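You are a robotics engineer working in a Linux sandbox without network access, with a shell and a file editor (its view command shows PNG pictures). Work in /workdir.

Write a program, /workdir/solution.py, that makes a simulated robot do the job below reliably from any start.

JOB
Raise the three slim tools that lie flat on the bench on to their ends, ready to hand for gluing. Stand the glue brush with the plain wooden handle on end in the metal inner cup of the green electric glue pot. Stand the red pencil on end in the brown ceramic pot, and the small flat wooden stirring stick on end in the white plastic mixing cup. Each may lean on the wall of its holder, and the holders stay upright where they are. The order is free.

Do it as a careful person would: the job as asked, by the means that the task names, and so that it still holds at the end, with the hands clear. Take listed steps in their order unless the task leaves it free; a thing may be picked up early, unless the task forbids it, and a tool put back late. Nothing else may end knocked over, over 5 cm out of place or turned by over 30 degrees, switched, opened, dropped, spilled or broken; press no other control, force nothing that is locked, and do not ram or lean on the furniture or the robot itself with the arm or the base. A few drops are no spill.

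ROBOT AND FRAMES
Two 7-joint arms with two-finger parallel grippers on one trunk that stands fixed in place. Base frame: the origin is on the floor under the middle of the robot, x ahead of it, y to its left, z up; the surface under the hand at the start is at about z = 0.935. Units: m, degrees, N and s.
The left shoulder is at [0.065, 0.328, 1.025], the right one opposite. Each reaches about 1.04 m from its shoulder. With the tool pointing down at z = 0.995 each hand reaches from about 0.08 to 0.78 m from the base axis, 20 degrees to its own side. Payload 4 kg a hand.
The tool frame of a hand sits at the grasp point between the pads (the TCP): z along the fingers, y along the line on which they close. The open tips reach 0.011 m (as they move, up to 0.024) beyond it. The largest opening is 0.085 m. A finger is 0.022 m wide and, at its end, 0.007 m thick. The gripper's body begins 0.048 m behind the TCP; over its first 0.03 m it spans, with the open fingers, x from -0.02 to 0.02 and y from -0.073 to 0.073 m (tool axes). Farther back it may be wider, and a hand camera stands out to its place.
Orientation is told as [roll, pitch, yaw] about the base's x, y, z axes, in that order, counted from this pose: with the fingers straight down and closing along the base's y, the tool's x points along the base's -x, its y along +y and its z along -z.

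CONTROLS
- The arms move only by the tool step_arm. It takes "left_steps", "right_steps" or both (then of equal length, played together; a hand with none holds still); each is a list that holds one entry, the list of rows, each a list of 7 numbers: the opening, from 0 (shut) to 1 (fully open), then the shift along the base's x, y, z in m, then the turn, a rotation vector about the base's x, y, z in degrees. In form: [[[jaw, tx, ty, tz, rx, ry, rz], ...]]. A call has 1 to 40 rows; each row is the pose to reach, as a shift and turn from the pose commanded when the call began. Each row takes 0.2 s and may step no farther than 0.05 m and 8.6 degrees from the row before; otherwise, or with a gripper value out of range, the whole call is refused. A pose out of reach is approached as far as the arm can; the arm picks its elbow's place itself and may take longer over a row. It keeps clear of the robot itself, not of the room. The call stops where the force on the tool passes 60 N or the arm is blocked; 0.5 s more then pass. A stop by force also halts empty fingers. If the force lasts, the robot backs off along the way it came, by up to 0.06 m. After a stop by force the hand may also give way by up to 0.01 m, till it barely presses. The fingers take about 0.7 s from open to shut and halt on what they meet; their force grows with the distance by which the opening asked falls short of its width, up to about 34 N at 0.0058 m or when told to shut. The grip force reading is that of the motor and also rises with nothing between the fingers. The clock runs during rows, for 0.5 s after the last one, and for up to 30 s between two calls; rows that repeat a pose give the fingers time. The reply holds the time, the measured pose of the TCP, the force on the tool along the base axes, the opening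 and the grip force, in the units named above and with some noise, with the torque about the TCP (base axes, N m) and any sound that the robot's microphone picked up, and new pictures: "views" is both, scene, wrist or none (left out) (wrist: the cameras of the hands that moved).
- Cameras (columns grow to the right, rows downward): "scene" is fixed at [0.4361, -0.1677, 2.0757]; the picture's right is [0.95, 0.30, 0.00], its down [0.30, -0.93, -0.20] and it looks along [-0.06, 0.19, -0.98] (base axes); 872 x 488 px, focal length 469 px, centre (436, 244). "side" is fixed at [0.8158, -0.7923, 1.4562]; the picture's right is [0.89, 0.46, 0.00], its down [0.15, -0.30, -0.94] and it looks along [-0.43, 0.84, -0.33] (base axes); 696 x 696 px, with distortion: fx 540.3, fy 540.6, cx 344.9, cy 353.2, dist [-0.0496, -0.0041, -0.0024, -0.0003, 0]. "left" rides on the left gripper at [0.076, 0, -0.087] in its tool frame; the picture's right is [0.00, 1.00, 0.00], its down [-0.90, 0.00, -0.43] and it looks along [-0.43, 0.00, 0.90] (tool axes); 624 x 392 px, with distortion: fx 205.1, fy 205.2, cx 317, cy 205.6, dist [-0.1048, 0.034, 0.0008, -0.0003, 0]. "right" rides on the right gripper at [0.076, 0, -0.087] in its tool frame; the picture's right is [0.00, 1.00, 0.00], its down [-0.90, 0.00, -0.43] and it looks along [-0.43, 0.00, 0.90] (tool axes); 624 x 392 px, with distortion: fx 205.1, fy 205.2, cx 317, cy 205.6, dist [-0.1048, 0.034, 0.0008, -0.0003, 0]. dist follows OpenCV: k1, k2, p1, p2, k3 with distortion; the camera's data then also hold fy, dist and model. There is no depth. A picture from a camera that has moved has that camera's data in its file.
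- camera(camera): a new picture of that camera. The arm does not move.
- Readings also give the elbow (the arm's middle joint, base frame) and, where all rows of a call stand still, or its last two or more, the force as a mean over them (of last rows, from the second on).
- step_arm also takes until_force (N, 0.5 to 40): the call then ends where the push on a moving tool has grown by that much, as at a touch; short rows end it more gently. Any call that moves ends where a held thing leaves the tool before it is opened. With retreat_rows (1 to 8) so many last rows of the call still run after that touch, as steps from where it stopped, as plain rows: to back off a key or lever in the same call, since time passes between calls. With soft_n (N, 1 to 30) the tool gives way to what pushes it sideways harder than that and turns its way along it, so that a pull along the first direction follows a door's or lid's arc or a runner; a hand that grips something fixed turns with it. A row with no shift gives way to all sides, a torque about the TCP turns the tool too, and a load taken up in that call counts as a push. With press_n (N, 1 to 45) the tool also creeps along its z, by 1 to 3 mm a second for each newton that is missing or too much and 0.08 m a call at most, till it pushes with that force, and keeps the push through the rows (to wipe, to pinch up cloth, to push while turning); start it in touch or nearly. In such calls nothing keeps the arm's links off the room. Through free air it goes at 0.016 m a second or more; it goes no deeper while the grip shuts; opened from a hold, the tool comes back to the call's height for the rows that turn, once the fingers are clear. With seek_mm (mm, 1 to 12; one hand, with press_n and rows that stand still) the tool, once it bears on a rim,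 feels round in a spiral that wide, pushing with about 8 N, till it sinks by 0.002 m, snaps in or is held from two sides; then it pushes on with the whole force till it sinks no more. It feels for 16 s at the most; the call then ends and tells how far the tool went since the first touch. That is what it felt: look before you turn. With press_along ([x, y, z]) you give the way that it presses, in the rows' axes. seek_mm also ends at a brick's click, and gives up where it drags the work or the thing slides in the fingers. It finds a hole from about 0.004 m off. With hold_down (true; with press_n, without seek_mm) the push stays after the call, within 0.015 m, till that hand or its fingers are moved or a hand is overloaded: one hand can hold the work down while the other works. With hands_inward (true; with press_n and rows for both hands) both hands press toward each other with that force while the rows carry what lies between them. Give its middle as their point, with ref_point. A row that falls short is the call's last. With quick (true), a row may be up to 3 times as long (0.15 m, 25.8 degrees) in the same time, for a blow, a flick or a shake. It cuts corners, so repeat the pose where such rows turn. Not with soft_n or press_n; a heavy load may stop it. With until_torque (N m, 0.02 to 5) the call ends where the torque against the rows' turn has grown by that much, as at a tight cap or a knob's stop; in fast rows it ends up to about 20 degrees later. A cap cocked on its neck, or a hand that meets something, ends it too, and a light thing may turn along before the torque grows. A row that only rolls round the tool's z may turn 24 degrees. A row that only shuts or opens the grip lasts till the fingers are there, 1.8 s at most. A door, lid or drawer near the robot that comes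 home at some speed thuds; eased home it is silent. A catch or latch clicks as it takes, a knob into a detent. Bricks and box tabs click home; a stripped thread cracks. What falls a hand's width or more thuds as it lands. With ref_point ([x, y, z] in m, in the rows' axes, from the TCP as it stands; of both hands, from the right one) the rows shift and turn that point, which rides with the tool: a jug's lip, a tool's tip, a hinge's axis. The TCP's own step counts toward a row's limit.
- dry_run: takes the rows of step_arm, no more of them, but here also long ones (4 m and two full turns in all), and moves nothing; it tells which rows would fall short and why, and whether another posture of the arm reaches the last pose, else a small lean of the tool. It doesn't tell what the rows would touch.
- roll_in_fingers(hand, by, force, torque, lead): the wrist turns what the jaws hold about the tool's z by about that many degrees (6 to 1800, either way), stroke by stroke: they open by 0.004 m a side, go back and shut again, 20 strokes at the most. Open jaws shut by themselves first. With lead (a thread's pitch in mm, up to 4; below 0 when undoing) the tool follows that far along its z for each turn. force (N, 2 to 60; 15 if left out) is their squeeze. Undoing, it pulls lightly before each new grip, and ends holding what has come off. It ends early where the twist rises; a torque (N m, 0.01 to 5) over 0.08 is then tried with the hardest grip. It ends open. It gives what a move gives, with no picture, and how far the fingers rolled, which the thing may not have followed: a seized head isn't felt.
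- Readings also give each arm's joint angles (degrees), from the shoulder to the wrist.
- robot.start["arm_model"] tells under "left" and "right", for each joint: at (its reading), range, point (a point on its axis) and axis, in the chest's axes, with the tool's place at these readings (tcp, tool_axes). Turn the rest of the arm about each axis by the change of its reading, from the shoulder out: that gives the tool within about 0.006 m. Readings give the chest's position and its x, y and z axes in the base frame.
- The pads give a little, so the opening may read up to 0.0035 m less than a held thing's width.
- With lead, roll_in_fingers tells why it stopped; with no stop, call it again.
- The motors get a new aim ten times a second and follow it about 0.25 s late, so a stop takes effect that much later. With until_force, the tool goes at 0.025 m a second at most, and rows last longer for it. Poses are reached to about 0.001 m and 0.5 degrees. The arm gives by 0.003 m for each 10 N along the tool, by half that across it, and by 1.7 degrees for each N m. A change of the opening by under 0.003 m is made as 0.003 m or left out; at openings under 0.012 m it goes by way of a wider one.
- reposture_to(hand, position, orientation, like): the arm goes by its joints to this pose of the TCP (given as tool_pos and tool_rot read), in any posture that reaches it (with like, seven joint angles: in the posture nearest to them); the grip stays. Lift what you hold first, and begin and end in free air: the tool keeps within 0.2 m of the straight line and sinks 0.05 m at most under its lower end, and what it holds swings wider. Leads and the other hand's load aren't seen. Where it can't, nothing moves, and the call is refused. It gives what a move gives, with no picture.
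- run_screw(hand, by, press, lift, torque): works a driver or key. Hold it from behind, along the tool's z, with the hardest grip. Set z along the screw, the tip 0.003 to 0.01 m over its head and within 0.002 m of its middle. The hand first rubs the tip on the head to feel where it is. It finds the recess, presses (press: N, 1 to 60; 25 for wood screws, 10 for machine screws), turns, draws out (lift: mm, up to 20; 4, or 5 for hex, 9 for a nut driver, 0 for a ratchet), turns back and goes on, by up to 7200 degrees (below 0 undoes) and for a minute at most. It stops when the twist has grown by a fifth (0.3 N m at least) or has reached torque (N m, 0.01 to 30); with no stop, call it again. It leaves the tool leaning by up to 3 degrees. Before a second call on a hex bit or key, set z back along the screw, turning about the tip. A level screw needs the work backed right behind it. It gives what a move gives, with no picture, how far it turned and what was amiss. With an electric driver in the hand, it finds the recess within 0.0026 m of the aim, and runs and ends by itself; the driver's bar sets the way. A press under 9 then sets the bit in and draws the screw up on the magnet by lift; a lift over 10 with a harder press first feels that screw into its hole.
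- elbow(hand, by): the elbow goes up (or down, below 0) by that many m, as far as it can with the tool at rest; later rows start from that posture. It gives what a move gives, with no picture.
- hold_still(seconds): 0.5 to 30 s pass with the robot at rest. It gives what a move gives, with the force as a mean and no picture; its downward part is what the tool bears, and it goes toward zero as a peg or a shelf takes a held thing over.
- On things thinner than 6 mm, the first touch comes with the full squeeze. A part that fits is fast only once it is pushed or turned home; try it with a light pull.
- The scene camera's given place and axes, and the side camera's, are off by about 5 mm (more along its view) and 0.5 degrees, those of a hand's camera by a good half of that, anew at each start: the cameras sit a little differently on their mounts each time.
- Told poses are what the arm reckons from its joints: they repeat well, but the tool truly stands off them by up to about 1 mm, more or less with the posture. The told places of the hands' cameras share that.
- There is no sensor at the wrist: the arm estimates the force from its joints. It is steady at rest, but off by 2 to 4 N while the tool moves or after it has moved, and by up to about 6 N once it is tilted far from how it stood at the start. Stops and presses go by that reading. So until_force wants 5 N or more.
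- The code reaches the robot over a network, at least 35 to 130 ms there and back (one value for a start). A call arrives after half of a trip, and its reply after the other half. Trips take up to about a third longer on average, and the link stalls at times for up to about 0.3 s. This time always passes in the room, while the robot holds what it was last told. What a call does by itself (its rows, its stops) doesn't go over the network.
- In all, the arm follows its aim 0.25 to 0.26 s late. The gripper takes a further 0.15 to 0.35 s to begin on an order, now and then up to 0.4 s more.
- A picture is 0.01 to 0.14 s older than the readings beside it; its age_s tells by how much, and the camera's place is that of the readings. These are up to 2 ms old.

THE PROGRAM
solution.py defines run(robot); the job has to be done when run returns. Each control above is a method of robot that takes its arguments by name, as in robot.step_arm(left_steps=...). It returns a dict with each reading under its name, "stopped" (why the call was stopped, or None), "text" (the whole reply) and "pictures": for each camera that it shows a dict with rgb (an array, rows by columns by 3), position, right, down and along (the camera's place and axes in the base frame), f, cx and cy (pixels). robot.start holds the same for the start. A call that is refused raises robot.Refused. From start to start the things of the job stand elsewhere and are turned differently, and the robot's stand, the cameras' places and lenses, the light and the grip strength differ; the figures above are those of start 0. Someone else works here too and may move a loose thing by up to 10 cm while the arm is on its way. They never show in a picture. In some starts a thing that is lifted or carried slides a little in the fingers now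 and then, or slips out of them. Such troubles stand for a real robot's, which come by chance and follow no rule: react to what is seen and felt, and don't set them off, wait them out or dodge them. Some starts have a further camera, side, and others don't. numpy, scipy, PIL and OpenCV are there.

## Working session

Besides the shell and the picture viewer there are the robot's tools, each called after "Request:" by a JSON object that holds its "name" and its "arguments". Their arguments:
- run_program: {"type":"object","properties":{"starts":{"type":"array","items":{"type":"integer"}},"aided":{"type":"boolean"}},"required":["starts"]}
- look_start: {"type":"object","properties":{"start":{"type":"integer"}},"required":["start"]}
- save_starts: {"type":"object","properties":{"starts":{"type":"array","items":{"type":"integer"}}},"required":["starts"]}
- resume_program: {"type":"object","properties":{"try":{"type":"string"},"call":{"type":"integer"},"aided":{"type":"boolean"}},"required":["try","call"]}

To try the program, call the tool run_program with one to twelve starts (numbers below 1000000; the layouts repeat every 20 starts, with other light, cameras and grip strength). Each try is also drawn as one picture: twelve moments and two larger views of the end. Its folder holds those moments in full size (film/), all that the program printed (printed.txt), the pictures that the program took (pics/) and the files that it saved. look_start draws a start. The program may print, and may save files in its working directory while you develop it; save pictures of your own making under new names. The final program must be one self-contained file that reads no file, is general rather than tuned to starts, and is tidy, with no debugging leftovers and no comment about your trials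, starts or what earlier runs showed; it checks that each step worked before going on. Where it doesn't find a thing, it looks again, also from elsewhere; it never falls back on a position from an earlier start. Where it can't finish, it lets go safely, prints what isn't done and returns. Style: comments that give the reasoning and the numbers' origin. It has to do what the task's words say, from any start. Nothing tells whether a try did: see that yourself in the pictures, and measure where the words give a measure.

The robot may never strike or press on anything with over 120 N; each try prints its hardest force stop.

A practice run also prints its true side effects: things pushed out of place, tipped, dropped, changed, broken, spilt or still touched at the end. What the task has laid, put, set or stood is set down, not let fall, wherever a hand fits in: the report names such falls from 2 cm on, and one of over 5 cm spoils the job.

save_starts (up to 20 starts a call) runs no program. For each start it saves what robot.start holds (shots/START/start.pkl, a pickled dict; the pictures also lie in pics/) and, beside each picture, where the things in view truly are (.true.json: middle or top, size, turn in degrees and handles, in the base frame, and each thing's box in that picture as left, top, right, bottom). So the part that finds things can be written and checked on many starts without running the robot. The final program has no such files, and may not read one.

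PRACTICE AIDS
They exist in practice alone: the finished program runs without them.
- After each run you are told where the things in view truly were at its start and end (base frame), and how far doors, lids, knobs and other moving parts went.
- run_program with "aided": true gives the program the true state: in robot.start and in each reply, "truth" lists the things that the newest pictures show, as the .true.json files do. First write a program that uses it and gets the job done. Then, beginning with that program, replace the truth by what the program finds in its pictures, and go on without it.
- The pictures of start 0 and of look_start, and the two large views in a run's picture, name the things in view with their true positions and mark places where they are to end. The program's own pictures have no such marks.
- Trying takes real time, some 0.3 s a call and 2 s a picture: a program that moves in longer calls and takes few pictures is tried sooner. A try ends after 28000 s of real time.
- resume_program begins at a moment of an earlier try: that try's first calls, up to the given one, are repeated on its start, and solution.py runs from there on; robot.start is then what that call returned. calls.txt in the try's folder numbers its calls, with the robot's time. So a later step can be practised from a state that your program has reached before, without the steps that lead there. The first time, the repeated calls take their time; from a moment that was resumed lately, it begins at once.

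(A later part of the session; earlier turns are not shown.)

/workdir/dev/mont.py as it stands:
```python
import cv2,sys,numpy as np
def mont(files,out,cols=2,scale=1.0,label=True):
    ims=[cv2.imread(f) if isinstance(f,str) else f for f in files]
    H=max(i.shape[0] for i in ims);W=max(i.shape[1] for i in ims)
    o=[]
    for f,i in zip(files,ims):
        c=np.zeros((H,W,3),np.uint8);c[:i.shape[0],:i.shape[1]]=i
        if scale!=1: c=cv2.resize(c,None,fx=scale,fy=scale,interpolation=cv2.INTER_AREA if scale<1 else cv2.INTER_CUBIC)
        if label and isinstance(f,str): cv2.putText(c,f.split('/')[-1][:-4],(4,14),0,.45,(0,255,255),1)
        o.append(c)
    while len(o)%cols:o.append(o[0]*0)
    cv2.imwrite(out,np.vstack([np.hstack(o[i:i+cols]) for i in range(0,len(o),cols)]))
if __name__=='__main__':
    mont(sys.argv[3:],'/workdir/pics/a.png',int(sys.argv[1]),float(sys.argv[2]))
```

```bash
cd /workdir && cat dev/p3_plan.py dev/p4_move.py
```

```text
# ---------------------------------------------------------------------------------------------
# Planning. A pose is [x, y, z, yaw, pitch, bank]. Pitch swings the hand about the line on which
# the fingers close, which is what stands a pinched tool up; bank then leans it to the side.
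# ---------------------------------------------------------------------------------------------
DOWN = np.diag([-1.0, 1.0, -1.0])   # the tool's axes at roll = pitch = yaw = 0
FULL = 0.085                        # largest opening
PICK_OPENING = 0.032                # 0.009 to spare on each side of the widest tool
RELEASE_OPENING = 0.040
TIP_REACH = 0.024                   # of the nearly shut fingertips beyond the TCP
TIP_HALF = 0.011                    # half a finger's width
HOVER = 0.10                        # above the pinch: fingertips and tool clear the small holders
TRAVEL = BENCH + 0.235              # TCP height at which the fingertips clear a standing pencil
OVER_RIM = 0.03                     # of the tool's foot, before it is lowered
DRAW_BACK = 0.07                    # along the fingers, after letting go
CAMERA_AT = np.array([0.076, 0.0, -0.087])      # in the tool frame, from the task
SIDES = {"left": 1.0, "right": -1.0}
REJECT = 1000.0                     # a plan that costs this much is not carried out


def rotation(rpy):
    return Rotation.from_euler("xyz", rpy, degrees=True).as_matrix() @ DOWN


def axes_of(pose):
    """The tool's axes as columns, for poses stacked in any shape."""
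    ahead, pitch, bank = heading(pose[..., 3]), np.radians(pose[..., 4:5]), np.radians(pose[..., 5:])
    up = np.cos(bank) * UP - np.sin(bank) * np.cross(UP, ahead)
    x = -np.cos(pitch) * ahead + np.sin(pitch) * up
    z = -np.sin(pitch) * ahead - np.cos(pitch) * up
    return np.stack([x, np.cross(z, x), z], -1)


def pose_of(position, axes):
    yaw, bank, pitch = Rotation.from_matrix(axes @ DOWN).as_euler("ZXY", degrees=True)
    return np.array([*position, yaw, pitch, bank])


def to_world(pose, points):
    """Points in the tool frame, (..., n, 3), placed by poses (..., 6)."""
    return pose[..., None, :3] + points @ np.swapaxes(axes_of(pose), -1, -2)


def placed(pose, held):
    """Where a rod that is held so in the tool frame is when the hand is at the pose."""
    return Rod(pose[:3] + axes_of(pose) @ held.foot, axes_of(pose) @ held.axis)


def with_yaw_near(pose, other):
    return np.array([*pose[:3], other[3] + wrap(pose[3] - other[3]), *pose[4:]])


def raised(pose, by):
    out = np.array(pose, float)
    out[..., 2] += by
    return out


def at_least(pose, height):
    return raised(pose, np.maximum(0.0, height - pose[..., 2]))


def backed(pose, by):
    """The pose drawn back along the fingers."""
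    out = np.array(pose, float)
    out[..., :3] -= by * axes_of(pose)[..., 2]
    return out


def between(corners, counts):
    """Straight legs through corner poses, with so many steps each: (..., sum(counts), 6)."""
    legs = [a[..., None, :] + np.arange(1, n + 1)[:, None] / n * (b - a)[..., None, :]
            for a, b, n in zip(corners, corners[1:], counts)]
    return np.concatenate(legs, -2)


def parking(hand):
    """Beside the work, high enough to swing the hand round, and out of the scene camera's way."""
    return np.array([0.29, 0.46 * SIDES[hand], BENCH + 0.255])


class Arm:
    """The arm's kinematics, to tell beforehand how near a path takes each joint to its end."""

    def __init__(self, start, hand):
        model, chest = start["arm_model"][hand], np.array(start["chest axes"])
        origin = np.array(start["chest position"])
        self.at = np.array(model["at"])
        self.low, self.high = np.array(model["range"]).T
        self.points = origin + np.array(model["point"] + [model["tcp"]]) @ chest
        self.axes = unit(np.array(model["axis"]) @ chest)
        self.tool = (np.array(model["tool_axes"]) @ chest).T
        self.cross = [np.cross(np.eye(3), axis) for axis in self.axes]
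        self.postures = self.parked_postures(hand)

    def forward(self, q):
        """For joint angles (n, 7): points on the 7 axes and the TCP, the axes, the tool's axes."""
        angle = np.radians(q - self.at)[..., None, None]
        turn = np.broadcast_to(np.eye(3), (len(q), 3, 3))
        points, axes = [np.broadcast_to(self.points[0], (len(q), 3))], []
        for j, k in enumerate(self.cross):
            axes.append(turn @ self.axes[j])
            turn = turn @ (np.eye(3) + np.sin(angle[:, j]) * k + (1 - np.cos(angle[:, j])) * (k @ k))
            points.append(points[-1] + turn @ (self.points[j + 1] - self.points[j]))
        return np.stack(points, 1), np.stack(axes, 1), turn @ self.tool

    def step(self, q, pose):
        """The smallest joint move toward the pose: the arm's own way of following rows."""
        points, axes, tool = self.forward(q)
        twist = 0.5 * np.cross(tool, axes_of(pose), axis=1).sum(2)
        error = np.concatenate([pose[:, :3] - points[:, 7], twist], 1)
        jacobian = np.concatenate([np.cross(axes, points[:, 7:] - points[:, :7]), axes], 2)
        gram = np.swapaxes(jacobian, 1, 2) @ jacobian + 1e-4 * np.eye(6)
        return np.degrees(jacobian @ np.linalg.solve(gram, error[..., None]))[..., 0], points

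    def follow(self, q, paths):
        """Joint angles at the end of paths (n, steps, 6), and what each path costs the joints."""
        spare, jerk, miss, low = np.full((4, len(q)), [[180.0], [0.0], [0.0], [9.0]])
        for pose in np.swapaxes(paths, 0, 1):
            before = q
            for _ in range(2):
                move, points = self.step(q, pose)
                q = q + np.clip(move, -40, 40)
            spare = np.minimum(spare, np.minimum(q - self.low, self.high - q).min(1))
            jerk = np.maximum(jerk, np.abs(q - before).max(1))
            miss = np.maximum(miss, np.linalg.norm(points[:, 7] - pose[:, :3], axis=1))
            low = np.minimum(low, points[:, 3, 2])
        # 15 degrees to spare cover the few by which the arm departs from this model. Big joint
        # moves for a small step mean a singular posture. The elbow is to stay over everything.
        cost = (np.maximum(0, 15 - spare) ** 2 / 15 + 0.3 * np.maximum(0, jerk - 22)
                + 100 * np.maximum(0, BENCH + 0.30 - low))
        return q, cost + REJECT * ((spare < 2) | (miss > 0.02))

    def parked_postures(self, hand):
        """Postures at the parking place with the elbow up and out: the wrist bent either way,
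        each with the hand rolled to four angles across the last joint's range."""
        q = np.array([[-110.0, 18.0, -115.0, 86.0, 17.0, 98.0, 60.0]])
        pose = np.array([[*parking(hand), 90 * SIDES[hand], 0.0, 0.0]])
        for _ in range(20):
            q = q + 0.5 * self.step(q, pose)[0]
        flipped = q + [0, 0, 0, 0, -180, -2 * q[0, 5], 0]
        return np.array([[*p[0, :6], roll] for p in (q, flipped) for roll in (-135, -45, 45, 135)])

    def pose(self, q):
        points, _, tool = self.forward(q[None])
        return pose_of(points[0, 7], tool[0])


def hand_spheres(opening):
    """Spheres [x, y, z, radius] in the tool frame that cover the hand, as seen from the side."""
    half = opening / 2
    spheres = [[0, 0, -0.095, 0.042], [0, 0, -0.14, 0.046], [0, 0, -0.19, 0.046],   # palm, wrist
               [0, 0, -0.24, 0.048], [0, 0, -0.30, 0.060],
               [-0.038, 0, -0.10, 0.032], [0.078, 0, -0.098, 0.027]]                # boxes on it
    for s in (1, -1):
        spheres += [[0.006, s * (half + 0.003), 0.017, 0.007],                      # fingertip
                    [-0.006, s * (half + 0.003), 0.017, 0.007],
                    [0, s * (half + 0.005), 0.0, 0.012],
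                    [0, s * (half + 0.018), -0.022, 0.016],                         # linkage
                    [0, s * (half / 2 + 0.037), -0.043, 0.017],
                    [0, s * 0.054, -0.066, 0.017], [0, s * 0.018, -0.048, 0.022],
                    [0.075, s * 0.028, -0.147, 0.026]]                              # white plate
    return np.array(spheres)


class Room:
    """What hand and tool must keep off: upright cylinders, balls and the back of the bench."""

    def __init__(self, pot):
        # Posts are [x, y, radius, top]. These are the robot's mast and shoulders.
        self.posts = [[-0.07, 0.0, 0.06, 2.0], [0.06, 0.33, 0.06, 1.09], [0.06, -0.33, 0.06, 1.09]]
        self.balls = []     # [x, y, z, radius]
        # Till the glue pot is found, the hands keep to the front two thirds of their reach.
        self.clutter, self.shelf = 0.42, 0.60
        if pot is not None:
            # As measured in the pictures: the piano keys and trays begin 0.235 before the pot's
            # axis and the shelf 0.04. Then its housing, the thermometer on its far rim, the glue
            # jar and the bottles.
            x, y = pot
            self.clutter, self.shelf = x - 0.235, x - 0.04
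            self.posts += [[x, y, 0.080, BENCH + 0.130], [x + 0.05, y, 0.012, BENCH + 0.195],
                           [x - 0.01, y + 0.20, 0.040, BENCH + 0.10],
                           [x + 0.11, y + 0.31, 0.11, BENCH + 0.30]]

    def gaps(self, points):
        """The distance from each point to the nearest obstacle (the bench top is not one)."""
        x, y, z = np.moveaxis(points.astype(np.float32), -1, 0)

        def corner(side, above):
            outside = np.hypot(np.maximum(side, 0), np.maximum(above, 0))
            return outside + np.minimum(np.maximum(side, above), 0)

        # The keys and trays are up to 0.055 high; the shelf's brackets end 0.44 above the bench.
        gap = np.minimum(corner(self.clutter - x, z - BENCH - 0.055),
                         corner(self.shelf - x, BENCH + 0.44 - z))
        for px, py, radius, top in self.posts:
            gap = np.minimum(gap, corner(np.hypot(x - px, y - py) - radius, z - top))
        for px, py, pz, radius in self.balls:
            gap = np.minimum(gap, np.sqrt((x - px) ** 2 + (y - py) ** 2 + (z - pz) ** 2) - radius)
        return gap

    def hand_gap(self, poses, opening):
        """The hand's least clearance along paths (n, steps, 6); only fingers may near the bench."""
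        spheres = hand_spheres(opening)
        points = to_world(poses, spheres[:, :3])
        over_bench = np.where(spheres[:, 2] < -0.03, points[..., 2] - BENCH, 1.0)
        return (np.minimum(self.gaps(points), over_bench) - spheres[:, 3]).min((-1, -2))

    def tool_gap(self, poses, held, tool):
        """The least clearance of the held tool (rods in the tool frame, one for each path)."""
        points = to_world(poses, along_rod(held, tool.length, 8)[:, None])
        return (np.minimum(self.gaps(points), points[..., 2] - BENCH) - tool.width / 2).min((-1, -2))


def crowding(gap, wanted):
    """The cost of a clearance: none at the wanted one, 20 at a touch, and rising fast beyond."""
    return 20 * np.maximum(0, 1 - gap / wanted) ** 2 + 4000 * np.maximum(0, -gap)


def viewing_pose(target, yaw, pitch, distance):
    """The poses from which the hand's camera sees the target straight along the fingers, which is
    the middle of the part of its picture that they leave free."""
    pose = np.stack(np.broadcast_arrays(0.0, 0.0, 0.0, yaw, pitch, 0.0), -1)
    pose[..., :3] = target - axes_of(pose) @ (CAMERA_AT + [0, 0, distance])
    return pose


# flip: the end that lies as the rod's top goes down. tilt: of the fingers toward the end that goes
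# down; the hand's camera is on that side too, so that it sees the holder. hold: as in Tool.holds.
Pinch = namedtuple("Pinch", "flip tilt hold")


def pinch_pose(tool, rod, pinch):
    """The pose that pinches the lying rod, and the rod as it then sits in the tool frame."""
    middle = rod.foot + rod.axis * tool.length / 2
    axis = -rod.axis if pinch.flip else rod.axis
    tilt = np.radians(pinch.tilt)
    position = middle + axis * (pinch.hold + TIP_REACH * np.sin(tilt))
    # The lowest corner of the pads goes right down to the bench: the stick is only 0.006 thick.
    position[2] = BENCH + 0.0005 + TIP_REACH * np.cos(tilt) + TIP_HALF * np.sin(tilt)
    pose = np.array([*position, np.degrees(np.arctan2(axis[1], axis[0])), pinch.tilt, 0.0])
    axes = axes_of(pose)
    return pose, Rod((middle - axis * tool.length / 2 - position) @ axes, axis @ axes)


def standing_pose(holder, centre, held, yaw, aside, offset):
    """The poses at which held rods stand in the holder. They lean away from the hand, so that it
    can draw back freely, or by the angle aside to its left or right."""
    slant = np.degrees(np.arctan2(-held.axis[..., 0], -held.axis[..., 2]))
    ahead, left, _ = np.moveaxis(heading(aside), -1, 0) * holder.lean
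    pose = np.stack(np.broadcast_arrays(0.0, 0.0, 0.0, yaw, -ahead - slant, -left), -1)
    foot = to_world(pose, held.foot[..., None, :])[..., 0, :]
    lean = unit(to_world(pose, held.axis[..., None, :])[..., 0, :] * [1, 1, 0])
    pose[..., :3] = np.array([*centre, holder.floor + 0.002]) + offset * lean - foot
    return pose


def plan_carry(arm, room, tool, centre, q, begin, held, humps=(0.0, 0.06)):
    """For n arms that hold the tool at the poses begin: the cheapest way into the holder for each.
    Returns its cost and its corners (n, 4, 6): on the way, viewing the holder, over it, standing."""
    holder = tool.holder
    asides = (-60.0, 60.0) if holder is POT else (0.0,)
    which, turn, aside, hump = [g.ravel() for g in np.meshgrid(
        np.arange(len(q)), np.arange(-240.0, 241.0, 20.0), asides, humps, indexing="ij")]
    held = Rod(held.foot[which], held.axis[which])
    stand, over = (standing_pose(holder, centre, held, begin[which, 3] + turn, aside, offset)
                   for offset in (holder.offset, 0.0))      # the foot enters by the mouth's middle
    over = raised(over, holder.rim - holder.floor + OVER_RIM)
    view = viewing_pose(np.array([*centre, holder.rim]), stand[:, 3], -42.0, 0.24)
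    via = raised((begin[which] + view) / 2, hump)
    way = between([begin[which], via, view, over], [8, 8, 4])
    last = between([over, stand, backed(stand, DRAW_BACK)], [3, 2])
    cost = arm.follow(q[which], np.concatenate([way, last], 1))[1] + np.abs(turn) / 90 + 20 * hump
    ok = cost < REJECT
    cost[ok] += (crowding(room.hand_gap(way[ok, 1::2], tool.width), 0.04)
                 + crowding(room.hand_gap(last[ok], RELEASE_OPENING), 0.025)
                 + crowding(room.tool_gap(way[ok], Rod(held.foot[ok], held.axis[ok]), tool), 0.022))
    if holder is POT:
        # The brush is to lean on the rim well away from the thermometer at the pot's far side.
        lean = unit(to_world(stand, held.axis[:, None])[:, 0, :2] - stand[:, :2])
        cost += 30 * np.maximum(0, lean[:, 0] - np.cos(np.radians(65)))
    best = cost.reshape(len(q), -1).argmin(1) + np.arange(len(q)) * (len(cost) // len(q))
    return cost[best], np.stack([via, view, over, stand], 1)[best]


Plan = namedtuple("Plan", "cost hand pinch posture pose")


def plan_pick(hand, room, tool, rod, centre):
    """The ways in which this hand can fetch the tool and stand it up. It may set out as it stands
    (posture None), or after changing to one of its parked postures."""
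    flips = (False,) if tool is BRUSH else (False, True)    # the bristles go into the glue
    pinches = [Pinch(*p) for p in itertools.product(flips, (0, 15, 30), tool.holds)]
    poses, helds = zip(*[pinch_pose(tool, rod, pinch) for pinch in pinches])
    poses, held = np.array(poses), Rod(*map(np.array, zip(*helds)))
    cost = crowding(room.hand_gap(between([raised(poses, HOVER), poses], [6]), PICK_OPENING), 0.02)
    # Upright pads have the longest hold on the tool, and near its middle the least twist to bear.
    cost += [p.tilt / 15 + 60 * (p.hold - tool.holds[0]) for p in pinches]

    postures = np.vstack([hand.joints, hand.arm.postures])
    starts = np.array([hand.aim] + [hand.arm.pose(q) for q in hand.arm.postures])
    i, j, k = np.indices((len(pinches), len(postures), 2)).reshape(3, -1)
    goal = poses[i].copy()
    turn = wrap(goal[:, 3] - starts[j, 3])
    goal[:, 3] = starts[j, 3] + turn - k * 360 * np.sign(turn)      # the short or the long way round
    keep = np.abs(goal[:, 3] - starts[j, 3]) < np.where(j == 0, 270, 120)
    i, j, goal = i[keep], j[keep], goal[keep]
    way = between(approach(starts[j], goal) + [goal, raised(goal, HOVER)], [2, 16, 3, 3, 3])
    q, strain = hand.arm.follow(postures[j], way)
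    cost = cost[i] + strain + 4 * (j > 0) + np.abs(goal[:, 3] - starts[j, 3]) / 180

    best = np.argsort(cost)[:120]
    best = best[cost[best] < REJECT]
    if not len(best):
        return []
    i, j, goal = i[best], j[best], goal[best]
    cost = cost[best] + plan_carry(hand.arm, room, tool, centre, q[best], raised(goal, HOVER),
                                   Rod(held.foot[i], held.axis[i]), humps=(0.02,))[0]
    return [Plan(cost[n], hand, pinches[i[n]], postures[j[n]] if j[n] else None, goal[n])
            for n in np.flatnonzero(cost < REJECT)]


def approach(start, goal):
    """The corners of the way from start to hovering over goal: up, across and down."""
    return [start, at_least(start, TRAVEL), at_least(goal, TRAVEL), raised(goal, HOVER)]


# ---------------------------------------------------------------------------------------------
# Moving
# ---------------------------------------------------------------------------------------------
class Setback(Exception):
    """A step didn't work. The hands make safe, and the next attempt begins with a new look."""


class Hand:
    """One arm and its gripper: turns paths into rows and keeps the latest readings."""

    def __init__(self, robot, name):
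        self.robot, self.name, self.arm = robot, name, Arm(robot.start, name)
        self.jaw = FULL
        self.note(robot.start)
        self.aim = self.pose        # the pose last commanded; its yaw runs on beyond half a turn
        self.trail = []             # the poses passed since the last pinch

    def note(self, reply):
        self.stopped = reply.get("stopped")
        self.pose = pose_of(reply[self.name + "_tool_pos"], rotation(reply[self.name + "_tool_rot"]))
        self.joints = np.array(reply[self.name + "_joint angles"])
        self.opening = reply[self.name + "_opening"]

    def holding(self):
        return self.jaw == 0 and self.opening > 0.003       # empty fingers read 0

    def play(self, poses, **options):
        """Runs the poses as rows, which count from the pose last commanded. True on arrival."""
        for first in range(0, len(poses), 40):
            part = poses[first:first + 40]
            turns = Rotation.from_matrix(axes_of(part) @ axes_of(self.aim).T).as_rotvec(degrees=True)
            rows = np.c_[np.full(len(part), self.jaw / FULL), part[:, :3] - self.aim[:3], turns]
            self.note(self.robot.step_arm(**{self.name + "_steps": [rows.tolist()]},
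                                          views="none", **options))
            # How far the hand is from each row, with 0.002 m counted for a degree.
            turned = Rotation.from_matrix(axes_of(part) @ axes_of(self.pose).T).magnitude()
            off = np.maximum(np.linalg.norm(part[:, :3] - self.pose[:3], axis=1), np.degrees(turned) / 500)
            if self.stopped or off[-1] > 0.006:
                self.aim = with_yaw_near(self.pose, part[off.argmin()])
                self.trail += [*part[:off.argmin()], self.aim]
                return False
            self.aim = part[-1]
            self.trail += list(part)
        return True

    def move(self, corners, pace=1.0, **options):
        """Along straight legs through the corners, easing in and out. True on arrival."""
        poses = np.vstack([self.aim, *corners])
        step = np.diff(poses, axis=0)
        # A row may be 0.05 and 8.6 degrees long; this stays a fifth below that.
        effort = np.maximum(np.linalg.norm(step[:, :3], axis=1) / 0.04,
                            (np.hypot(step[:, 3], step[:, 4]) + np.abs(step[:, 5])) / 7.0) / pace
        done = np.r_[0, np.cumsum(effort + 1e-9)]
        count = int(np.ceil(done[-1])) + 2
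        speed = np.minimum(1, (np.minimum(np.arange(count), np.arange(count)[::-1]) + 1) / 3)
        at = np.cumsum(speed) / speed.sum() * done[-1]
        return self.play(np.stack([np.interp(at, done, column) for column in poses.T], 1), **options)

    def go(self, corners, pace=1.0):
        """A move through free air, which has to arrive."""
        if not self.move(corners, pace):
            raise Setback(f"the {self.name} hand didn't arrive ({self.stopped or 'out of reach'})")

    def grip(self, opening):
        """The fingers take up to 0.75 s to begin and 0.7 s to move: 5 rows and the pause after."""
        self.jaw = opening
        self.play(np.tile(self.aim, (5, 1)))

    def reposture(self, q):
        pose = self.arm.pose(q)
        angles = Rotation.from_matrix(axes_of(pose) @ DOWN).as_euler("xyz", degrees=True)
        try:
            self.note(self.robot.reposture_to(hand=self.name, position=pose[:3].tolist(),
                                              orientation=angles.tolist(), like=q.tolist()))
        except self.robot.Refused:
            return False
        self.aim = with_yaw_near(self.pose, pose)
        return not self.stopped

    def look(self):
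        return View(self.robot.camera(camera=self.name)["pictures"][self.name], self.opening)

    def turns(self):
        """Yaws to choose among: a full turn and a little more about the present one."""
        return self.aim[3] + np.arange(-200.0, 201.0, 20.0)

    def travel(self, room, goals, extra=0.0):
        """Up to the height of free travel, and on to the one of the goals that suits best."""
        start = np.tile(self.aim, (len(goals), 1))
        above = at_least(start, TRAVEL)
        way = between([start, above, goals], [3, 20])
        cost = (self.arm.follow(np.tile(self.joints, (len(goals), 1)), way)[1] + extra
                + crowding(room.hand_gap(way[:, 2:], self.jaw), 0.03)
                + np.abs(goals[:, 3] - start[:, 3]) / 90)
        return cost.min() < REJECT and self.move([above[0], goals[cost.argmin()]])

    def park(self, room):
        if np.linalg.norm(self.pose[:3] - parking(self.name)) < 0.02:
            return
        if not self.travel(room, np.array([[*parking(self.name), yaw, 0, 0] for yaw in self.turns()])):
            # No straight way there: by the joints then, from high enough for their wider swing.
            self.move([at_least(self.aim, TRAVEL + 0.06)])
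            nearest = np.abs(self.arm.postures - self.joints).max(1).argsort()
            if not any(self.reposture(q) for q in self.arm.postures[nearest]):
                raise Setback(f"the {self.name} hand can't get out of the way")

    def make_safe(self):
        """Lays a held tool down again where it was picked up, and draws the hand up from there."""
        if self.holding():
            pinch, way = self.trail[0], self.trail[:0:-1]
            if self.move([pose for pose in way if pose[2] > pinch[2] + 0.02], 0.7):
                self.move([pinch], 0.1, until_force=8)
            if self.holding() and self.pose[2] > pinch[2] + 0.02:
                return          # better kept in the hand than let fall
        if self.jaw == 0:
            self.grip(PICK_OPENING)
        self.move([at_least(self.aim, BENCH + HOVER + TIP_REACH)], 0.5)
```

```bash
cd /workdir && cat dev/p5_job.py dev/spy.py dev/lib.py dev/show.py dev/ed.py
```

```text
# ---------------------------------------------------------------------------------------------
# The job
# ---------------------------------------------------------------------------------------------
HOLDERS = (POT, CUP, JAR)
# The least score of a match that is believed; other things on the bench stay below it.
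SURE = {POT: 0.50, CUP: 0.55, JAR: 0.72, BRUSH: 0.62, STICK: 0.68, PENCIL: 0.62}
# Where to look for a thing that isn't found: all over the part of the bench that the hands reach.
FRONT = [(0.36, y) for y in (0.2, -0.05, -0.3)] + [(0.27, y) for y in (-0.4, -0.15, 0.1, 0.35)]
BACK = [(0.62, y) for y in (0.15, 0.4, -0.1, -0.35)]
ROUGH = 0.01                    # a place with a larger error wants a closer look
TRIES = 6                       # for each tool


def rod_at(tool, place):
    axis = heading(place[2])
    return Rod(np.array([*place[:2], BENCH + tool.thick / 2]) - axis * tool.length / 2, axis)


class Job:
    def __init__(self, robot):
        self.robot = robot
        self.hands = [Hand(robot, name) for name in SIDES]
        self.places = {}        # [x, y] of the holders, [x, y, angle] of the tools that lie
        self.errors = {}        # how far off each of these may be
        self.standing = set()

    def room(self, without=None):
        room = Room(self.places.get(POT))
        for thing, place in self.places.items():
            if isinstance(thing, Holder):
                room.posts.append([*place, thing.radius, thing.rim])
            elif thing is not without:
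                points = along_rod(rod_at(thing, place), thing.length, 12)
                room.balls += [[*point, thing.width / 2] for point in points]
        for tool in self.standing:
            # However it has settled, it leans out over the rim by no more than this.
            if tool.holder in self.places:
                room.posts.append([*self.places[tool.holder], tool.holder.radius + 0.03,
                                   tool.holder.floor + tool.length])
        return room

    # ----- finding things -----

    def possible(self, thing):
        """Tells for places whether the thing can be there: that rules out its look-alikes."""
        back = self.room().clutter if POT in self.places else 0.6

        def test(places):
            x = places[..., 0]
            if thing is POT:
                return x > 0.4
            ok = (x > 0.14) & (x < back + 0.01 * (thing is not STICK) - 0.005)
            if thing is STICK and BRUSH in self.places:     # its handle is of the same wood
                brush = rod_at(BRUSH, self.places[BRUSH])
                off = places - brush.foot[:2]
                along = np.clip(off @ brush.axis[:2], 0, BRUSH.length)
                ok &= np.linalg.norm(off - along[..., None] * brush.axis[:2], axis=-1) > 0.013
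            return ok
        return test

    def find(self, view, thing, near, reach):
        """Notes where the view shows the thing, unless a better view has shown it there too."""
        score, place = match(view, thing, near[:2], reach, self.possible(thing))
        if score < SURE[thing]:
            return False
        error = view.error(np.array([*place[:2], thing.rim if thing in HOLDERS else BENCH]))
        if thing in self.places:
            old, old_error = self.places[thing], self.errors[thing]
            if error > 2 * old_error and np.linalg.norm(place[:2] - old[:2]) < error + old_error:
                return True
            if thing in (STICK, PENCIL):    # either end may go down: keep calling the same one foot
                place[2] = old[2] + wrap(2 * (place[2] - old[2])) / 2
        self.places[thing], self.errors[thing] = place, error
        return True

    def loose(self):
        return HOLDERS + tuple(tool for tool in TOOLS if tool not in self.standing)

    def overview(self, things):
        view = View(self.robot.camera(camera="scene")["pictures"]["scene"])
        return [thing for thing in things
                if self.find(view, thing, (0.75, 0.0) if thing is POT else (0.36, -0.04), 0.46)]

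    def scan(self, view, spot):
        """Brings the things about the spot up to date, and returns those that the view shows."""
        found = []
        for thing in self.loose():
            # A thing may have been moved by up to 0.1 from where it was known to be.
            near, reach = (self.places[thing][:2], 0.13) if thing in self.places else (spot, 0.2)
            if np.linalg.norm(np.subtract(near, spot[:2])) < 0.25 and self.find(view, thing, near, reach):
                found.append(thing)
        return found

    def make_way(self, hand=None):
        for other in self.hands:
            if other is not hand:
                other.park(self.room())

    def look_at(self, spot, height):
        """The view of a hand's camera that looks down on the spot, as steeply as room allows."""
        for hand in self.hands[::1 if spot[1] > -0.05 else -1]:
            self.make_way(hand)
            yaw, pitch = (g.ravel() for g in np.meshgrid(hand.turns(), (0.0, -20.0, -40.0)))
            goals = viewing_pose(np.array([*spot[:2], height]), yaw, pitch, 0.27)
            hand.jaw = FULL
            if hand.travel(self.room(), goals, -pitch / 10):
                break
        return hand.look()

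    def locate(self, thing):
        """Has a hand's camera look where the thing is thought to be, and then everywhere."""
        spots = BACK + FRONT if thing is POT else FRONT
        if thing in self.places:
            spots = [self.places[thing][:2]] + spots
        for spot in spots:
            if thing in self.scan(self.look_at(spot, POT.rim if thing is POT else CUP.rim), spot):
                return True
            self.places.pop(thing, None)
        return False

    def survey(self, tool):
        """Finds the tool and, exactly, all holders: one is its goal, the others are in the way."""
        self.make_way()
        self.overview(self.loose())
        for holder in HOLDERS:
            if holder not in self.places or self.errors[holder] > ROUGH:
                self.locate(holder)
        if tool.holder not in self.places:
            raise Setback(f"the {tool.holder.name} isn't found")
        if tool not in self.places and not self.locate(tool):
            raise Setback("it isn't found")

    # ----- fetching a tool -----

    def hover(self, tool):
        """Brings a hand over the tool by the best plan that it can set out on."""
        room, rod = self.room(tool), rod_at(tool, self.places[tool])
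        plans = [plan for hand in self.hands
                 for plan in plan_pick(hand, room, tool, rod, self.places[tool.holder])]
        plans.sort(key=lambda plan: plan.cost)
        while plans:
            plan = plans[0]
            hand = plan.hand
            self.make_way(hand)
            if plan.posture is not None:
                hand.park(room)
                if not hand.reposture(plan.posture):
                    plans = [p for p in plans if p.hand is not hand or p.posture is not None
                             and np.abs(p.posture - plan.posture).max() > 1]
                    continue
            hand.jaw = FULL
            hand.go(approach(hand.aim, plan.pose)[1:])
            return hand, plan.pinch
        raise Setback("no hand can reach it")

    def fetch(self, tool):
        """Pinches the tool and lifts it. Returns the hand, and the rod as it is held."""
        def aim():
            pose, held = pinch_pose(tool, rod_at(tool, self.places[tool]), pinch)
            way = between([raised(pose, HOVER), pose], [6])
            return with_yaw_near(pose, hand.aim), held, self.room(tool).hand_gap(way, PICK_OPENING)

        def look():
            if tool not in self.scan(hand.look(), self.places[tool][:2]):
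                del self.places[tool]
                raise Setback("it isn't where it was seen")

        for _ in range(4):
            hand, pinch = self.hover(tool)
            planned = aim()[2]
            look()
            pose, held, gap = aim()
            if (np.linalg.norm(pose[:2] - hand.aim[:2]) > 0.035 or abs(pose[3] - hand.aim[3]) > 10
                    or gap < min(planned - 0.002, 0.008)):
                continue        # things lie otherwise than the plan had them

            # A last look from just above it, for it may have been moved while the hand came down.
            hand.jaw, before = PICK_OPENING, self.places[tool]
            hand.go([raised(pose, HOVER), raised(pose, 0.02)], 0.5)
            if (self.find(hand.look(), tool, before, 0.06)
                    and np.linalg.norm(self.places[tool][:2] - before[:2]) < 0.008):
                pose, held, _ = aim()
                hand.move([raised(pose, 0.012), pose], 0.1, until_force=8)
                if hand.pose[2] < pose[2] + 0.003:      # else a finger has come down on something
                    hand.trail = [hand.aim]
                    hand.grip(0.0)
                    if abs(hand.opening - tool.width) < 0.004:
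                        del self.places[tool]
                        hand.go([raised(pose, HOVER)], 0.6)
                        return hand, held
                    hand.grip(PICK_OPENING)
            hand.go([raised(pose, HOVER)], 0.6)
            hand.grip(FULL)
            look()
        raise Setback("it can't be gripped")

    # ----- standing it up -----

    def bring(self, hand, tool, held):
        """Carries the tool to where the hand's camera sees the holder, till that is where the plan
        has it. Returns the poses over the holder and standing in it."""
        holder = tool.holder
        for _ in range(3):
            centre = self.places[holder]
            cost, corners = plan_carry(hand.arm, self.room(), tool, centre, hand.joints[None],
                                       hand.aim[None], Rod(held.foot[None], held.axis[None]))
            via, view, over, stand = corners[0]
            if cost[0] >= REJECT or not hand.holding():
                break
            hand.go([via, view])
            if not self.find(hand.look().hide(tool, placed(hand.pose, held)), holder, centre, 0.13):
                self.overview([holder])
                continue
            shift = np.r_[self.places[holder] - centre, 0, 0, 0, 0]
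            if np.linalg.norm(shift) < 0.015:
                return over + shift, stand + shift
        raise Setback(f"it can't be brought to the {holder.name}")

    def stand(self, hand, tool, held):
        """Lowers the tool into its holder and lets go."""
        for _ in range(2):
            over, stand = self.bring(hand, tool, held)
            hand.go([over, raised(over, -OVER_RIM / 2)])
            hand.move([stand], 0.12, until_force=7)
            if not hand.holding():
                raise Setback("it slipped out")
            self.overview([tool.holder])
            if hand.pose[2] < stand[2] + 0.025 and self.errors[tool.holder] < ROUGH:
                self.release(hand, tool, held)
                return
            hand.go([over], 0.5)
        raise Setback(f"it doesn't go into the {tool.holder.name}")

    def release(self, hand, tool, held):
        hand.grip(RELEASE_OPENING)
        self.standing.add(tool)
        hand.go([backed(hand.aim, DRAW_BACK)], 0.5)

    def stands(self, tool, hand):
        centre = self.places[tool.holder]
        if match_standing(hand.look(), tool, centre)[0] > 0.7:
            return True
        return match_standing(self.look_at(centre, tool.holder.rim), tool, centre)[0] > 0.7

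    def attempt(self, tool):
        try:
            self.survey(tool)
            hand, held = self.fetch(tool)
            self.stand(hand, tool, held)
            self.stands(tool, hand)
        except Setback as setback:
            print(f"The {tool.name}: {setback}.")
            for hand in self.hands:
                hand.make_safe()

    def run(self):
        for tool in TOOLS:
            for _ in range(TRIES):
                if tool not in self.standing:
                    self.attempt(tool)
        self.make_way()
        for tool in TOOLS:
            if tool not in self.standing:
                print(f"Not done: the {tool.name} does not stand in the {tool.holder.name}.")


def run(robot):
    Job(robot).run()


# ---- development wrapper: logs only ----
_run=run
def run(robot):
    import pickle,time,traceback,sys
    np.set_printoptions(precision=3,suppress=True,linewidth=200)
    T={}; LOG=[]; LINES=[]; st={'t':0.,'tool':None,'job':None}
    TN={POT:'glue pot liner',JAR:'brush jar',CUP:'mixing cup'}; NAMES=set(TN.values())|{t.name for t in TOOLS}
    def say(*a): LINES.append(f"{st['t']:6.1f} "+' '.join(map(str,a)))
    def upd(r):
        for t in r.get('truth') or []:
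            if t['name'] in NAMES:
                o=T.get(t['name']); T[t['name']]=t
                if o and t['name'] in TN.values() and np.linalg.norm(np.subtract(o['centre'],t['centre']))>.004: say('!!HOLDER SHIFT',t['name'],o['centre'],t['centre'],t['tilt'])
                elif o and o['centre'][2]<.95 and t['centre'][2]<.95 and np.linalg.norm(np.subtract(o['centre'],t['centre']))>.008: say('!!TOOL SHIFT',t['name'],o['centre'],t['centre'],o['yaw'],t['yaw'])
    upd(robot.start)
    def chain():
        f=sys._getframe(2); out=[]
        while f:
            if f.f_code.co_name in Job.__dict__ and f.f_code.co_name not in('run','attempt'): out.append(f.f_code.co_name)
            f=f.f_back
        return '/'.join(out[::-1])
    class R:
        start=robot.start; Refused=robot.Refused
        def __getattr__(s,n):
            def call(**k):
                try: r=getattr(robot,n)(**k)
                except robot.Refused as e: say('!!REFUSED',n,chain(),str(e)[:200]); raise
                st['t']=r.get('clock',st['t']); upd(r)
                if r.get('stopped'): say('!!STOP',chain(),r['stopped'][:110])
                if n=='camera':
                    c=k['camera']; h=[h for h in st['job'].hands if h.name==c]; h=h[0] if h else None
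                    t=st['tool']; seen=[x['name'] for x in r.get('truth') or []]
                    LOG.append((chain(),t and t.name,h and h.name,h and h.pose,h and h.opening,r['pictures'][c],dict(T)))
                    st['n']=len(LOG)-1
                    for g in st['job'].hands:
                        if t and t.name in seen and .003<g.opening<.02:
                            x=T[t.name]; say('   inhand',chain(),((np.array(x['centre'])-g.pose[:3])@axes_of(g.pose)*1000).round(1),'nominal',st.get('nom'),'op',g.opening,'tilt',x['tilt'])
                return r
            return call
    def wrapf(name,post):
        f=getattr(Job,name)
        def g(self,*a,**k):
            st['job']=self
            if name=='attempt': st['tool']=a[0]; say('==',a[0].name)
            r=f(self,*a,**k); post(self,r,*a); return r
        setattr(Job,name,g)
    G=globals(); m0=G['match']; s0=G['match_standing']
    def m(view,thing,near,reach,*a,**k):
        s,p=m0(view,thing,near,reach,*a,**k); st.setdefault('M',[]).append((st.get('n'),thing.name,np.array(near),reach,s,p.copy())); x=T.get(TN.get(thing,thing.name)); e=''
        if x:
            d=np.linalg.norm(p[:2]-x['centre'][:2]); e=f'err {1000*d:.0f}'+(' !!FALSE' if d>.03 and s>=SURE[thing] else '')
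        say('   match',st.get('n'),chain(),thing.name,f'{s:.2f}',p,e); return s,p
    def ms(view,tool,c):
        s,r=s0(view,tool,c); x=T.get(tool.name,{}); say('   standing',st.get('n'),tool.name,f'{s:.2f}','lean',round(np.degrees(np.arccos(r.axis[2]))),'true',x.get('tilt'),x.get('foot_top_z')); return s,r
    G['print']=lambda *a:say('!!PRINT',*a)
    G['match']=m; G['match_standing']=ms
    def ph(s,p,t):
        h=pinch_pose(t,rod_at(t,s.places[t]),p[1])[1]; st['nom']=(1000*(h.foot+h.axis*t.length/2)).round(1)
        say(' plan',t.name,p[0].name,tuple(p[1]),p[0].joints.round().tolist())
    wrapf('attempt',lambda *a:0); wrapf('hover',ph)
    wrapf('fetch',lambda s,r,t:say(' fetched')); wrapf('stand',lambda s,r,*a:say(' stood',r))
    p0=Hand.play
    def play(self,poses,**k):
        r=p0(self,poses,**k)
        if not r and not self.stopped: say('!!SHORT',chain(),self.pose,poses[-1],self.joints)
        return r
    Hand.play=play
    exec(EXPERIMENT,G,dict(say=say,T=T,st=st,robot=robot))
    t0=time.process_time()
    try: _run(R())
    except Exception: say('!!CRASH',traceback.format_exc())
    st['tool']=None; R().camera(camera='scene')
    say('END cpu',round(time.process_time()-t0),[(t.name,T[t.name]['tilt']) for t in TOOLS if t.name in T])
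    pickle.dump(st['M'],open('matches.pkl','wb')); pickle.dump(LOG,open('log.pkl','wb')); open('lines.txt','w').write('\n'.join(LINES)+'\n')
import sys,time,glob; sys.path.insert(0,'/workdir/dev')
from data import *
from mont import mont
exec(open('/workdir/dev/p1_head.py').read()+open('/workdir/dev/p2_see.py').read()+open('/workdir/dev/p3_plan.py').read())
np.set_printoptions(precision=3,suppress=True,linewidth=190)
TN={POT:'glue pot liner',JAR:'brush jar',CUP:'mixing cup'}
RUNS=['runs/005_start0']+sorted(glob.glob('runs/006*'))
def view(c,p,e): return View(p,None if c=='scene' else (e[3] if e else .085))
import sys,pickle,glob; sys.path.insert(0,'/workdir/dev')
from mont import *
# usage: show.py cols scale run:idx,idx ...
L=[]
for a in sys.argv[3:]:
    r,ix=a.split(':'); d=glob.glob('/workdir/runs/'+r.replace('_','_start'))[0]; LOG=pickle.load(open(d+'/log.pkl','rb'))
    for i in ix.split(','):
        im=LOG[int(i)][5]['rgb'][...,::-1].copy()
        if im.shape[1]!=624: im=cv2.resize(im,(624,349),interpolation=cv2.INTER_AREA)
        cv2.putText(im,f'{r}:{i} {LOG[int(i)][0]}',(4,14),0,.45,(0,255,0),1); L.append(im)
mont(L,'/workdir/pics/a.png',int(sys.argv[1]),float(sys.argv[2]))
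def edit(f,*pairs):
    s=open(f).read()
    for a,b in pairs:
        assert s.count(a)==1,(s.count(a),a)
        s=s.replace(a,b)
    open(f,'w').write(s)
def between(f,a,b,new):
    s=open(f).read(); i=s.index(a); j=s.index(b,i) if b else len(s)
    open(f,'w').write(s[:i]+new+s[j:])
```

```bash
cd /workdir && cat dev/data.py dev/t_pot.py dev/t_rod.py dev/t_rim.py; for s in 14 16 17; do echo ---- $s; grep -n '!!' runs/008_start$s/lines.txt | cut -c1-260 | head -20; done; ls runs/008_start14 runs/008_start14/pics | head -40
```

```text
import sys,glob,pickle,os; sys.path.insert(0,'/workdir'); sys.path.insert(0,'/workdir/dev')
from truth import *
def samples(starts=None,runs=(),tags=None):
    """(label, camera name, picture, truth, extra)"""
    for s in starts or []:
        S=start(s);T=truth(s)
        for c in ('scene','left','right'): yield f'{s}{c}',c,S['pictures'][c],T,None
    for d in runs:
        for tag,n,h,pose,op,pic,T in pickle.load(open(d+'/log.pkl','rb')):
            if pic is not None and (tags is None or tag in tags): yield f"{d[5:]}:{tag}:{n}",h or 'scene',pic,T,(tag,n,pose,op)
exec(open('dev/lib.py').read())
al=lambda p:True
D=[]
for d in sorted(glob.glob('runs/00[789]*')):
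  k=0
  for i,(tag,n,h,pose,op,pic,T) in enumerate(pickle.load(open(d+'/log.pkl','rb'))):
    c=np.array(T[TN[POT]]['centre'][:2]) if TN[POT] in T else None
    if h and c is not None and np.linalg.norm(c-pose[:2])<.25 and ('bring' in tag or 'locate' in tag) and k<3:
        v=View(pic,op); k+=1
        if 'bring' in tag:
            t=BRUSH; cc=(np.array(T[n]['centre'])-pose[:3])@axes_of(pose)
            best=min([pinch_pose(t,Rod(np.zeros(3),heading(0.)),Pinch(0,a,b))[1] for a in (0,15,30) for b in t.holds],key=lambda r:np.linalg.norm(r.foot+r.axis*t.length/2-cc))
            v.hide(t,placed(pose,best))
        D.append((f'{d[5:]}:{i}',v,c,.2))
for l,cam,p,T,e in samples(range(20)):
    if cam=='scene': D.append((l,View(p),np.array(T[TN[POT]]['centre'][:2]),.4))
def ev(H):
    o=[]
    for l,v,c,r in D:
        s,p=match(v,H,c,.03,al); f,_=match(v,H,c,r,lambda p:(np.linalg.norm(p-c,axis=-1)>.04)&(p[...,0]>.4)); o.append((s,f,np.linalg.norm(p-c),r))
    o=np.array(o); w=o[:,3]<.3
    return f'wrist pos {np.percentile(o[w,0],[0,10,50])} neg {o[w,1].max():.2f} err {1000*np.percentile(o[w,2],[50,100])} | scene pos {np.percentile(o[~w,0],[0,10,50])} neg {o[~w,1].max():.2f}'
if __name__=='__main__':
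  src=open('dev/p2_see.py').read()
  for g in (.003,.005):
    exec(src.replace("gap = max(0.003, 1.3 * view.grain(centre)) +",f"gap = max({g}, 1.3 * view.grain(centre)) +"))
    for cues in ((Cue(2,3,METAL,.2),Cue(2,1,BRIGHT,.15)),(Cue(2,3,METAL,.1),Cue(2,1,BRIGHT,.08)),(Cue(2,3,METAL,.15),Cue(2,0,BRIGHT,.15)),(Cue(2,3,METAL,.15),Cue(2,0,BRIGHT,.15),Cue(2,1,BRIGHT,.05))):
        print(g,[tuple(c) for c in cues][1:],ev(POT._replace(cues=cues)))
exec(open('dev/lib.py').read())
from multiprocessing import Pool
def job(a):
    l,c,p,T,e=a; v=view(c,p,e); out=[]
    for t in TOOLS:
        if t.name not in T: continue
        x=T[t.name]; cen=np.array(x['centre']); lying=cen[2]<.95
        yaw=180. if t is BRUSH else x['yaw']; a=heading(yaw)
        vis=1-np.isnan(v.at((cen+np.linspace(-.5,.5,21)[:,None]*t.length*a)[None])).mean() if lying else 0
        t0=time.time(); s,pl=find_tool(v,t,(.35,0.) if c=='scene' else v.position[:2],.2 if c!='scene' else .4); dt=time.time()-t0
        d=np.array([*pl[:2],cen[2]])-cen
        out.append(((t.name,c=='scene'),(l,vis,float(s),abs(d@heading(yaw+90)) if lying else 9,abs(d@a),abs(wrap(2*(pl[2]-yaw)))/2,dt,pl,np.linalg.norm(cen[:2]-v.position[:2]) if c!='scene' else 0)))
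    return out
if __name__=='__main__':
    cv2.setNumThreads(1)
    res={}
    for o in Pool(2).map(job,list(samples(range(20),RUNS,tags=('hover',)))):
        for k,r in o: res.setdefault(k,[]).append(r)
    for k,R in res.items():
        ok=lambda r:r[3]<.025 and r[4]<.04 and r[5]<10
        good=[r for r in R if ok(r)]; bad=[r for r in R if not ok(r)]
        print(k,len(R),'t',np.mean([r[6] for r in R]).round(2))
        G=np.array([r[1:6] for r in good if r[1]>.8])
        if len(G): print('  good',len(G),'score',np.percentile(G[:,1],[0,10,50,90]),'side',1000*np.percentile(G[:,2],[50,90,100]),'along',1000*np.percentile(G[:,3],[50,90,100]),'ang',np.percentile(G[:,4],[50,90,100]))
        print('  weak',[(r[0],round(r[2],2)) for r in sorted(good,key=lambda r:r[2]) if r[1]>.8][:4])
        print('  false top',[(r[0],round(float(r[1]),1),round(r[2],2),r[7].round(2).tolist()) for r in sorted(bad,key=lambda r:-r[2])[:4]])
        print('  missed',[(r[0],round(r[2],2)) for r in bad if r[1]>.8 and r[8]<.2][:8])
exec(open('dev/lib.py').read())
res={}
for l,c,p,T,e in samples(range(20),RUNS,tags=('hover','scene')):
    v=view(c,p,e)
    for h,n in TN.items():
        if n not in T: continue
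        cen=np.array(T[n]['centre'][:2]); vis=1-np.isnan(v.at((np.array([*cen,h.rim])+h.radius*heading(np.arange(0,360,15.)))[None])).mean()
        t0=time.time(); s,pl=match(v,h,(.75,.1) if h is POT else (.35,0.) if c=='scene' else v.position[:2],.3 if h is POT or c!='scene' else .45,lambda p:True); dt=time.time()-t0
        err=np.linalg.norm(pl-cen)
        res.setdefault((n,c=='scene'),[]).append((l,vis,s,err,dt,pl))
for k,R in res.items():
    good=[r for r in R if r[3]<.03]; bad=[r for r in R if r[3]>=.03]
    print(k,len(R),'t',np.mean([r[4] for r in R]).round(2))
    if good: print('  good',len(good),'score',np.percentile([r[2] for r in good],[0,10,50,90]),'err',1000*np.percentile([r[3] for r in good],[50,90,100]))
    print('  false top',[(r[0],round(r[1],1),round(float(r[2]),2),r[5].round(2).tolist()) for r in sorted(bad,key=lambda r:-r[2])[:4]])
    print('  missed',[(r[0],round(float(r[2]),2)) for r in bad if r[1]>.8][:8])
---- 14
79: 182.7 !!PRINT The pencil: it can't be gripped.
92: 212.6 !!SHORT stand [  0.292  -0.152   1.191 -53.191 -95.697   0.179] [  0.293  -0.153   1.18  -53.174 -95.7     0.   ] [ -77.7  -33.2 -148.3  105.8   56.   110.    46.4]
93: 212.6 !!PRINT The pencil: the right hand didn't arrive (out of reach).
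123: 275.5 !!PRINT The pencil: it can't be gripped.
153: 325.1 !!PRINT The pencil: it can't be gripped.
183: 373.8 !!PRINT The pencil: it can't be gripped.
214: 432.5 !!SHORT stand [  0.295  -0.151   1.193 -54.417 -95.689  -0.347] [  0.295  -0.151   1.18  -54.607 -95.7     0.   ] [ -79.2  -33.6 -148.8  104.5   56.   110.7   47.6]
215: 432.5 !!PRINT The pencil: the right hand didn't arrive (out of reach).
216: 452.1 !!PRINT Not done: the pencil does not stand in the brown pot.
---- 16
24:  62.9 !!HOLDER SHIFT glue pot liner [0.675, 0.15, 1.056] [0.673, 0.146, 1.058] 2
54: 111.5 !!SHORT stand [  0.321   0.028   1.173 -18.017 -70.5     0.1  ] [  0.322   0.026   1.152 -17.709 -83.5     0.   ] [ -78.2  -23.9 -161.4   92.    60.3   90.    63.7]
55: 111.5 !!PRINT The stirring stick: the right hand didn't arrive (out of reach).
71: 163.6 !!SHORT stand [  0.321   0.028   1.173 -17.808 -67.4     0.038] [  0.322   0.026   1.152 -17.873 -83.5     0.   ] [ -74.8  -23.2 -155.8   90.7   56.5   87.7   67.3]
72: 163.6 !!PRINT The stirring stick: the right hand didn't arrive (out of reach).
88: 214.9 !!SHORT stand [  0.322   0.027   1.175 -17.863 -67.901  -0.188] [  0.322   0.026   1.152 -17.75  -83.5     0.   ] [ -74.3  -23.5 -154.9   90.7   56.6   87.5   67.6]
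89: 214.9 !!PRINT The stirring stick: the right hand didn't arrive (out of reach).
105: 265.8 !!SHORT stand [  0.321   0.027   1.174 -17.354 -67.402   0.269] [  0.322   0.026   1.152 -17.514 -83.5     0.   ] [ -73.5  -23.1 -154.2   91.2   56.4   86.8   67.4]
106: 265.8 !!PRINT The stirring stick: the right hand didn't arrive (out of reach).
132: 326.8 !!SHORT stand [  0.321   0.026   1.174 -16.33  -67.203  -0.349] [  0.321   0.025   1.152 -16.289 -83.5     0.   ] [ -71.4  -22.6 -151.5   92.1   55.9   85.3   68.7]
133: 326.8 !!PRINT The stirring stick: the right hand didn't arrive (out of reach).
149: 377.5 !!SHORT stand [  0.321   0.027   1.175 -16.44  -64.201   0.174] [  0.322   0.025   1.152 -16.295 -83.5     0.   ] [ -66.3  -23.1 -142.5   90.2   50.8   82.3   73.2]
150: 377.5 !!PRINT The stirring stick: the right hand didn't arrive (out of reach).
169: 440.5 !!PRINT Not done: the stirring stick does not stand in the mixing cup.
---- 17
17:  37.0 !!TOOL SHIFT glue brush [0.3, 0.233, 0.943] [0.374, 0.231, 0.943] -90.0 -90.0
40:  81.6 !!REFUSED reposture_to fetch/hover it found no way there; nothing moved
46: 110.9 !!SHORT stand/bring [  0.301   0.056   1.134 -69.1   -12.2     0.   ] [  0.322   0.021   1.185 340.109 -42.      0.   ] [-102.7  -28.1 -148.9   57.2   -3.4  104.    61.7]
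47: 110.9 !!PRINT The stirring stick: the right hand didn't arrive (out of reach).
59: 151.1 !!STOP stand/bring stopped in row 1 (right hand): the held thing left the tool; the commanded pose is now the measured one
60: 151.1 !!PRINT The stirring stick: the right hand didn't arrive (stopped in row 1 (right hand): the held thing left the tool; the commanded pose is now the measured one).
67: 162.0 !!REFUSED reposture_to fetch/hover it found no way there; nothing moved
92: 206.7 !!PRINT The stirring stick: it can't be gripped.
99: 216.2 !!REFUSED reposture_to fetch/hover it found no way there; nothing moved
124: 262.2 !!PRINT The stirring stick: it can't be gripped.
131: 271.8 !!REFUSED reposture_to fetch/hover it found no way there; nothing moved
132: 271.8 !!REFUSED reposture_to fetch/hover it found no way there; nothing moved
157: 317.9 !!PRINT The stirring stick: it can't be gripped.
164: 327.5 !!REFUSED reposture_to fetch/hover it found no way there; nothing moved
189: 373.4 !!PRINT The stirring stick: it can't be gripped.
206: 416.7 !!PRINT Not done: the stirring stick does not stand in the mixing cup.
runs/008_start14:
calls.txt
film
film.png
lines.txt
log.pkl
matches.pkl
pics
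printed.txt
solution.py

runs/008_start14/pics:
000_left.json
000_left.png
000_right.json
000_right.png
000_scene.json
000_scene.png
000_side.json
000_side.png
006_scene.json
006_scene.png
009_left.json
009_left.png
011_left.json
011_left.png
015_right.json
015_right.png
021_left.json
021_left.png
024_left.json
024_left.png
031_left.json
031_left.png
035_scene.json
035_scene.png
038_left.json
038_left.png
041_scene.json
041_scene.png
```

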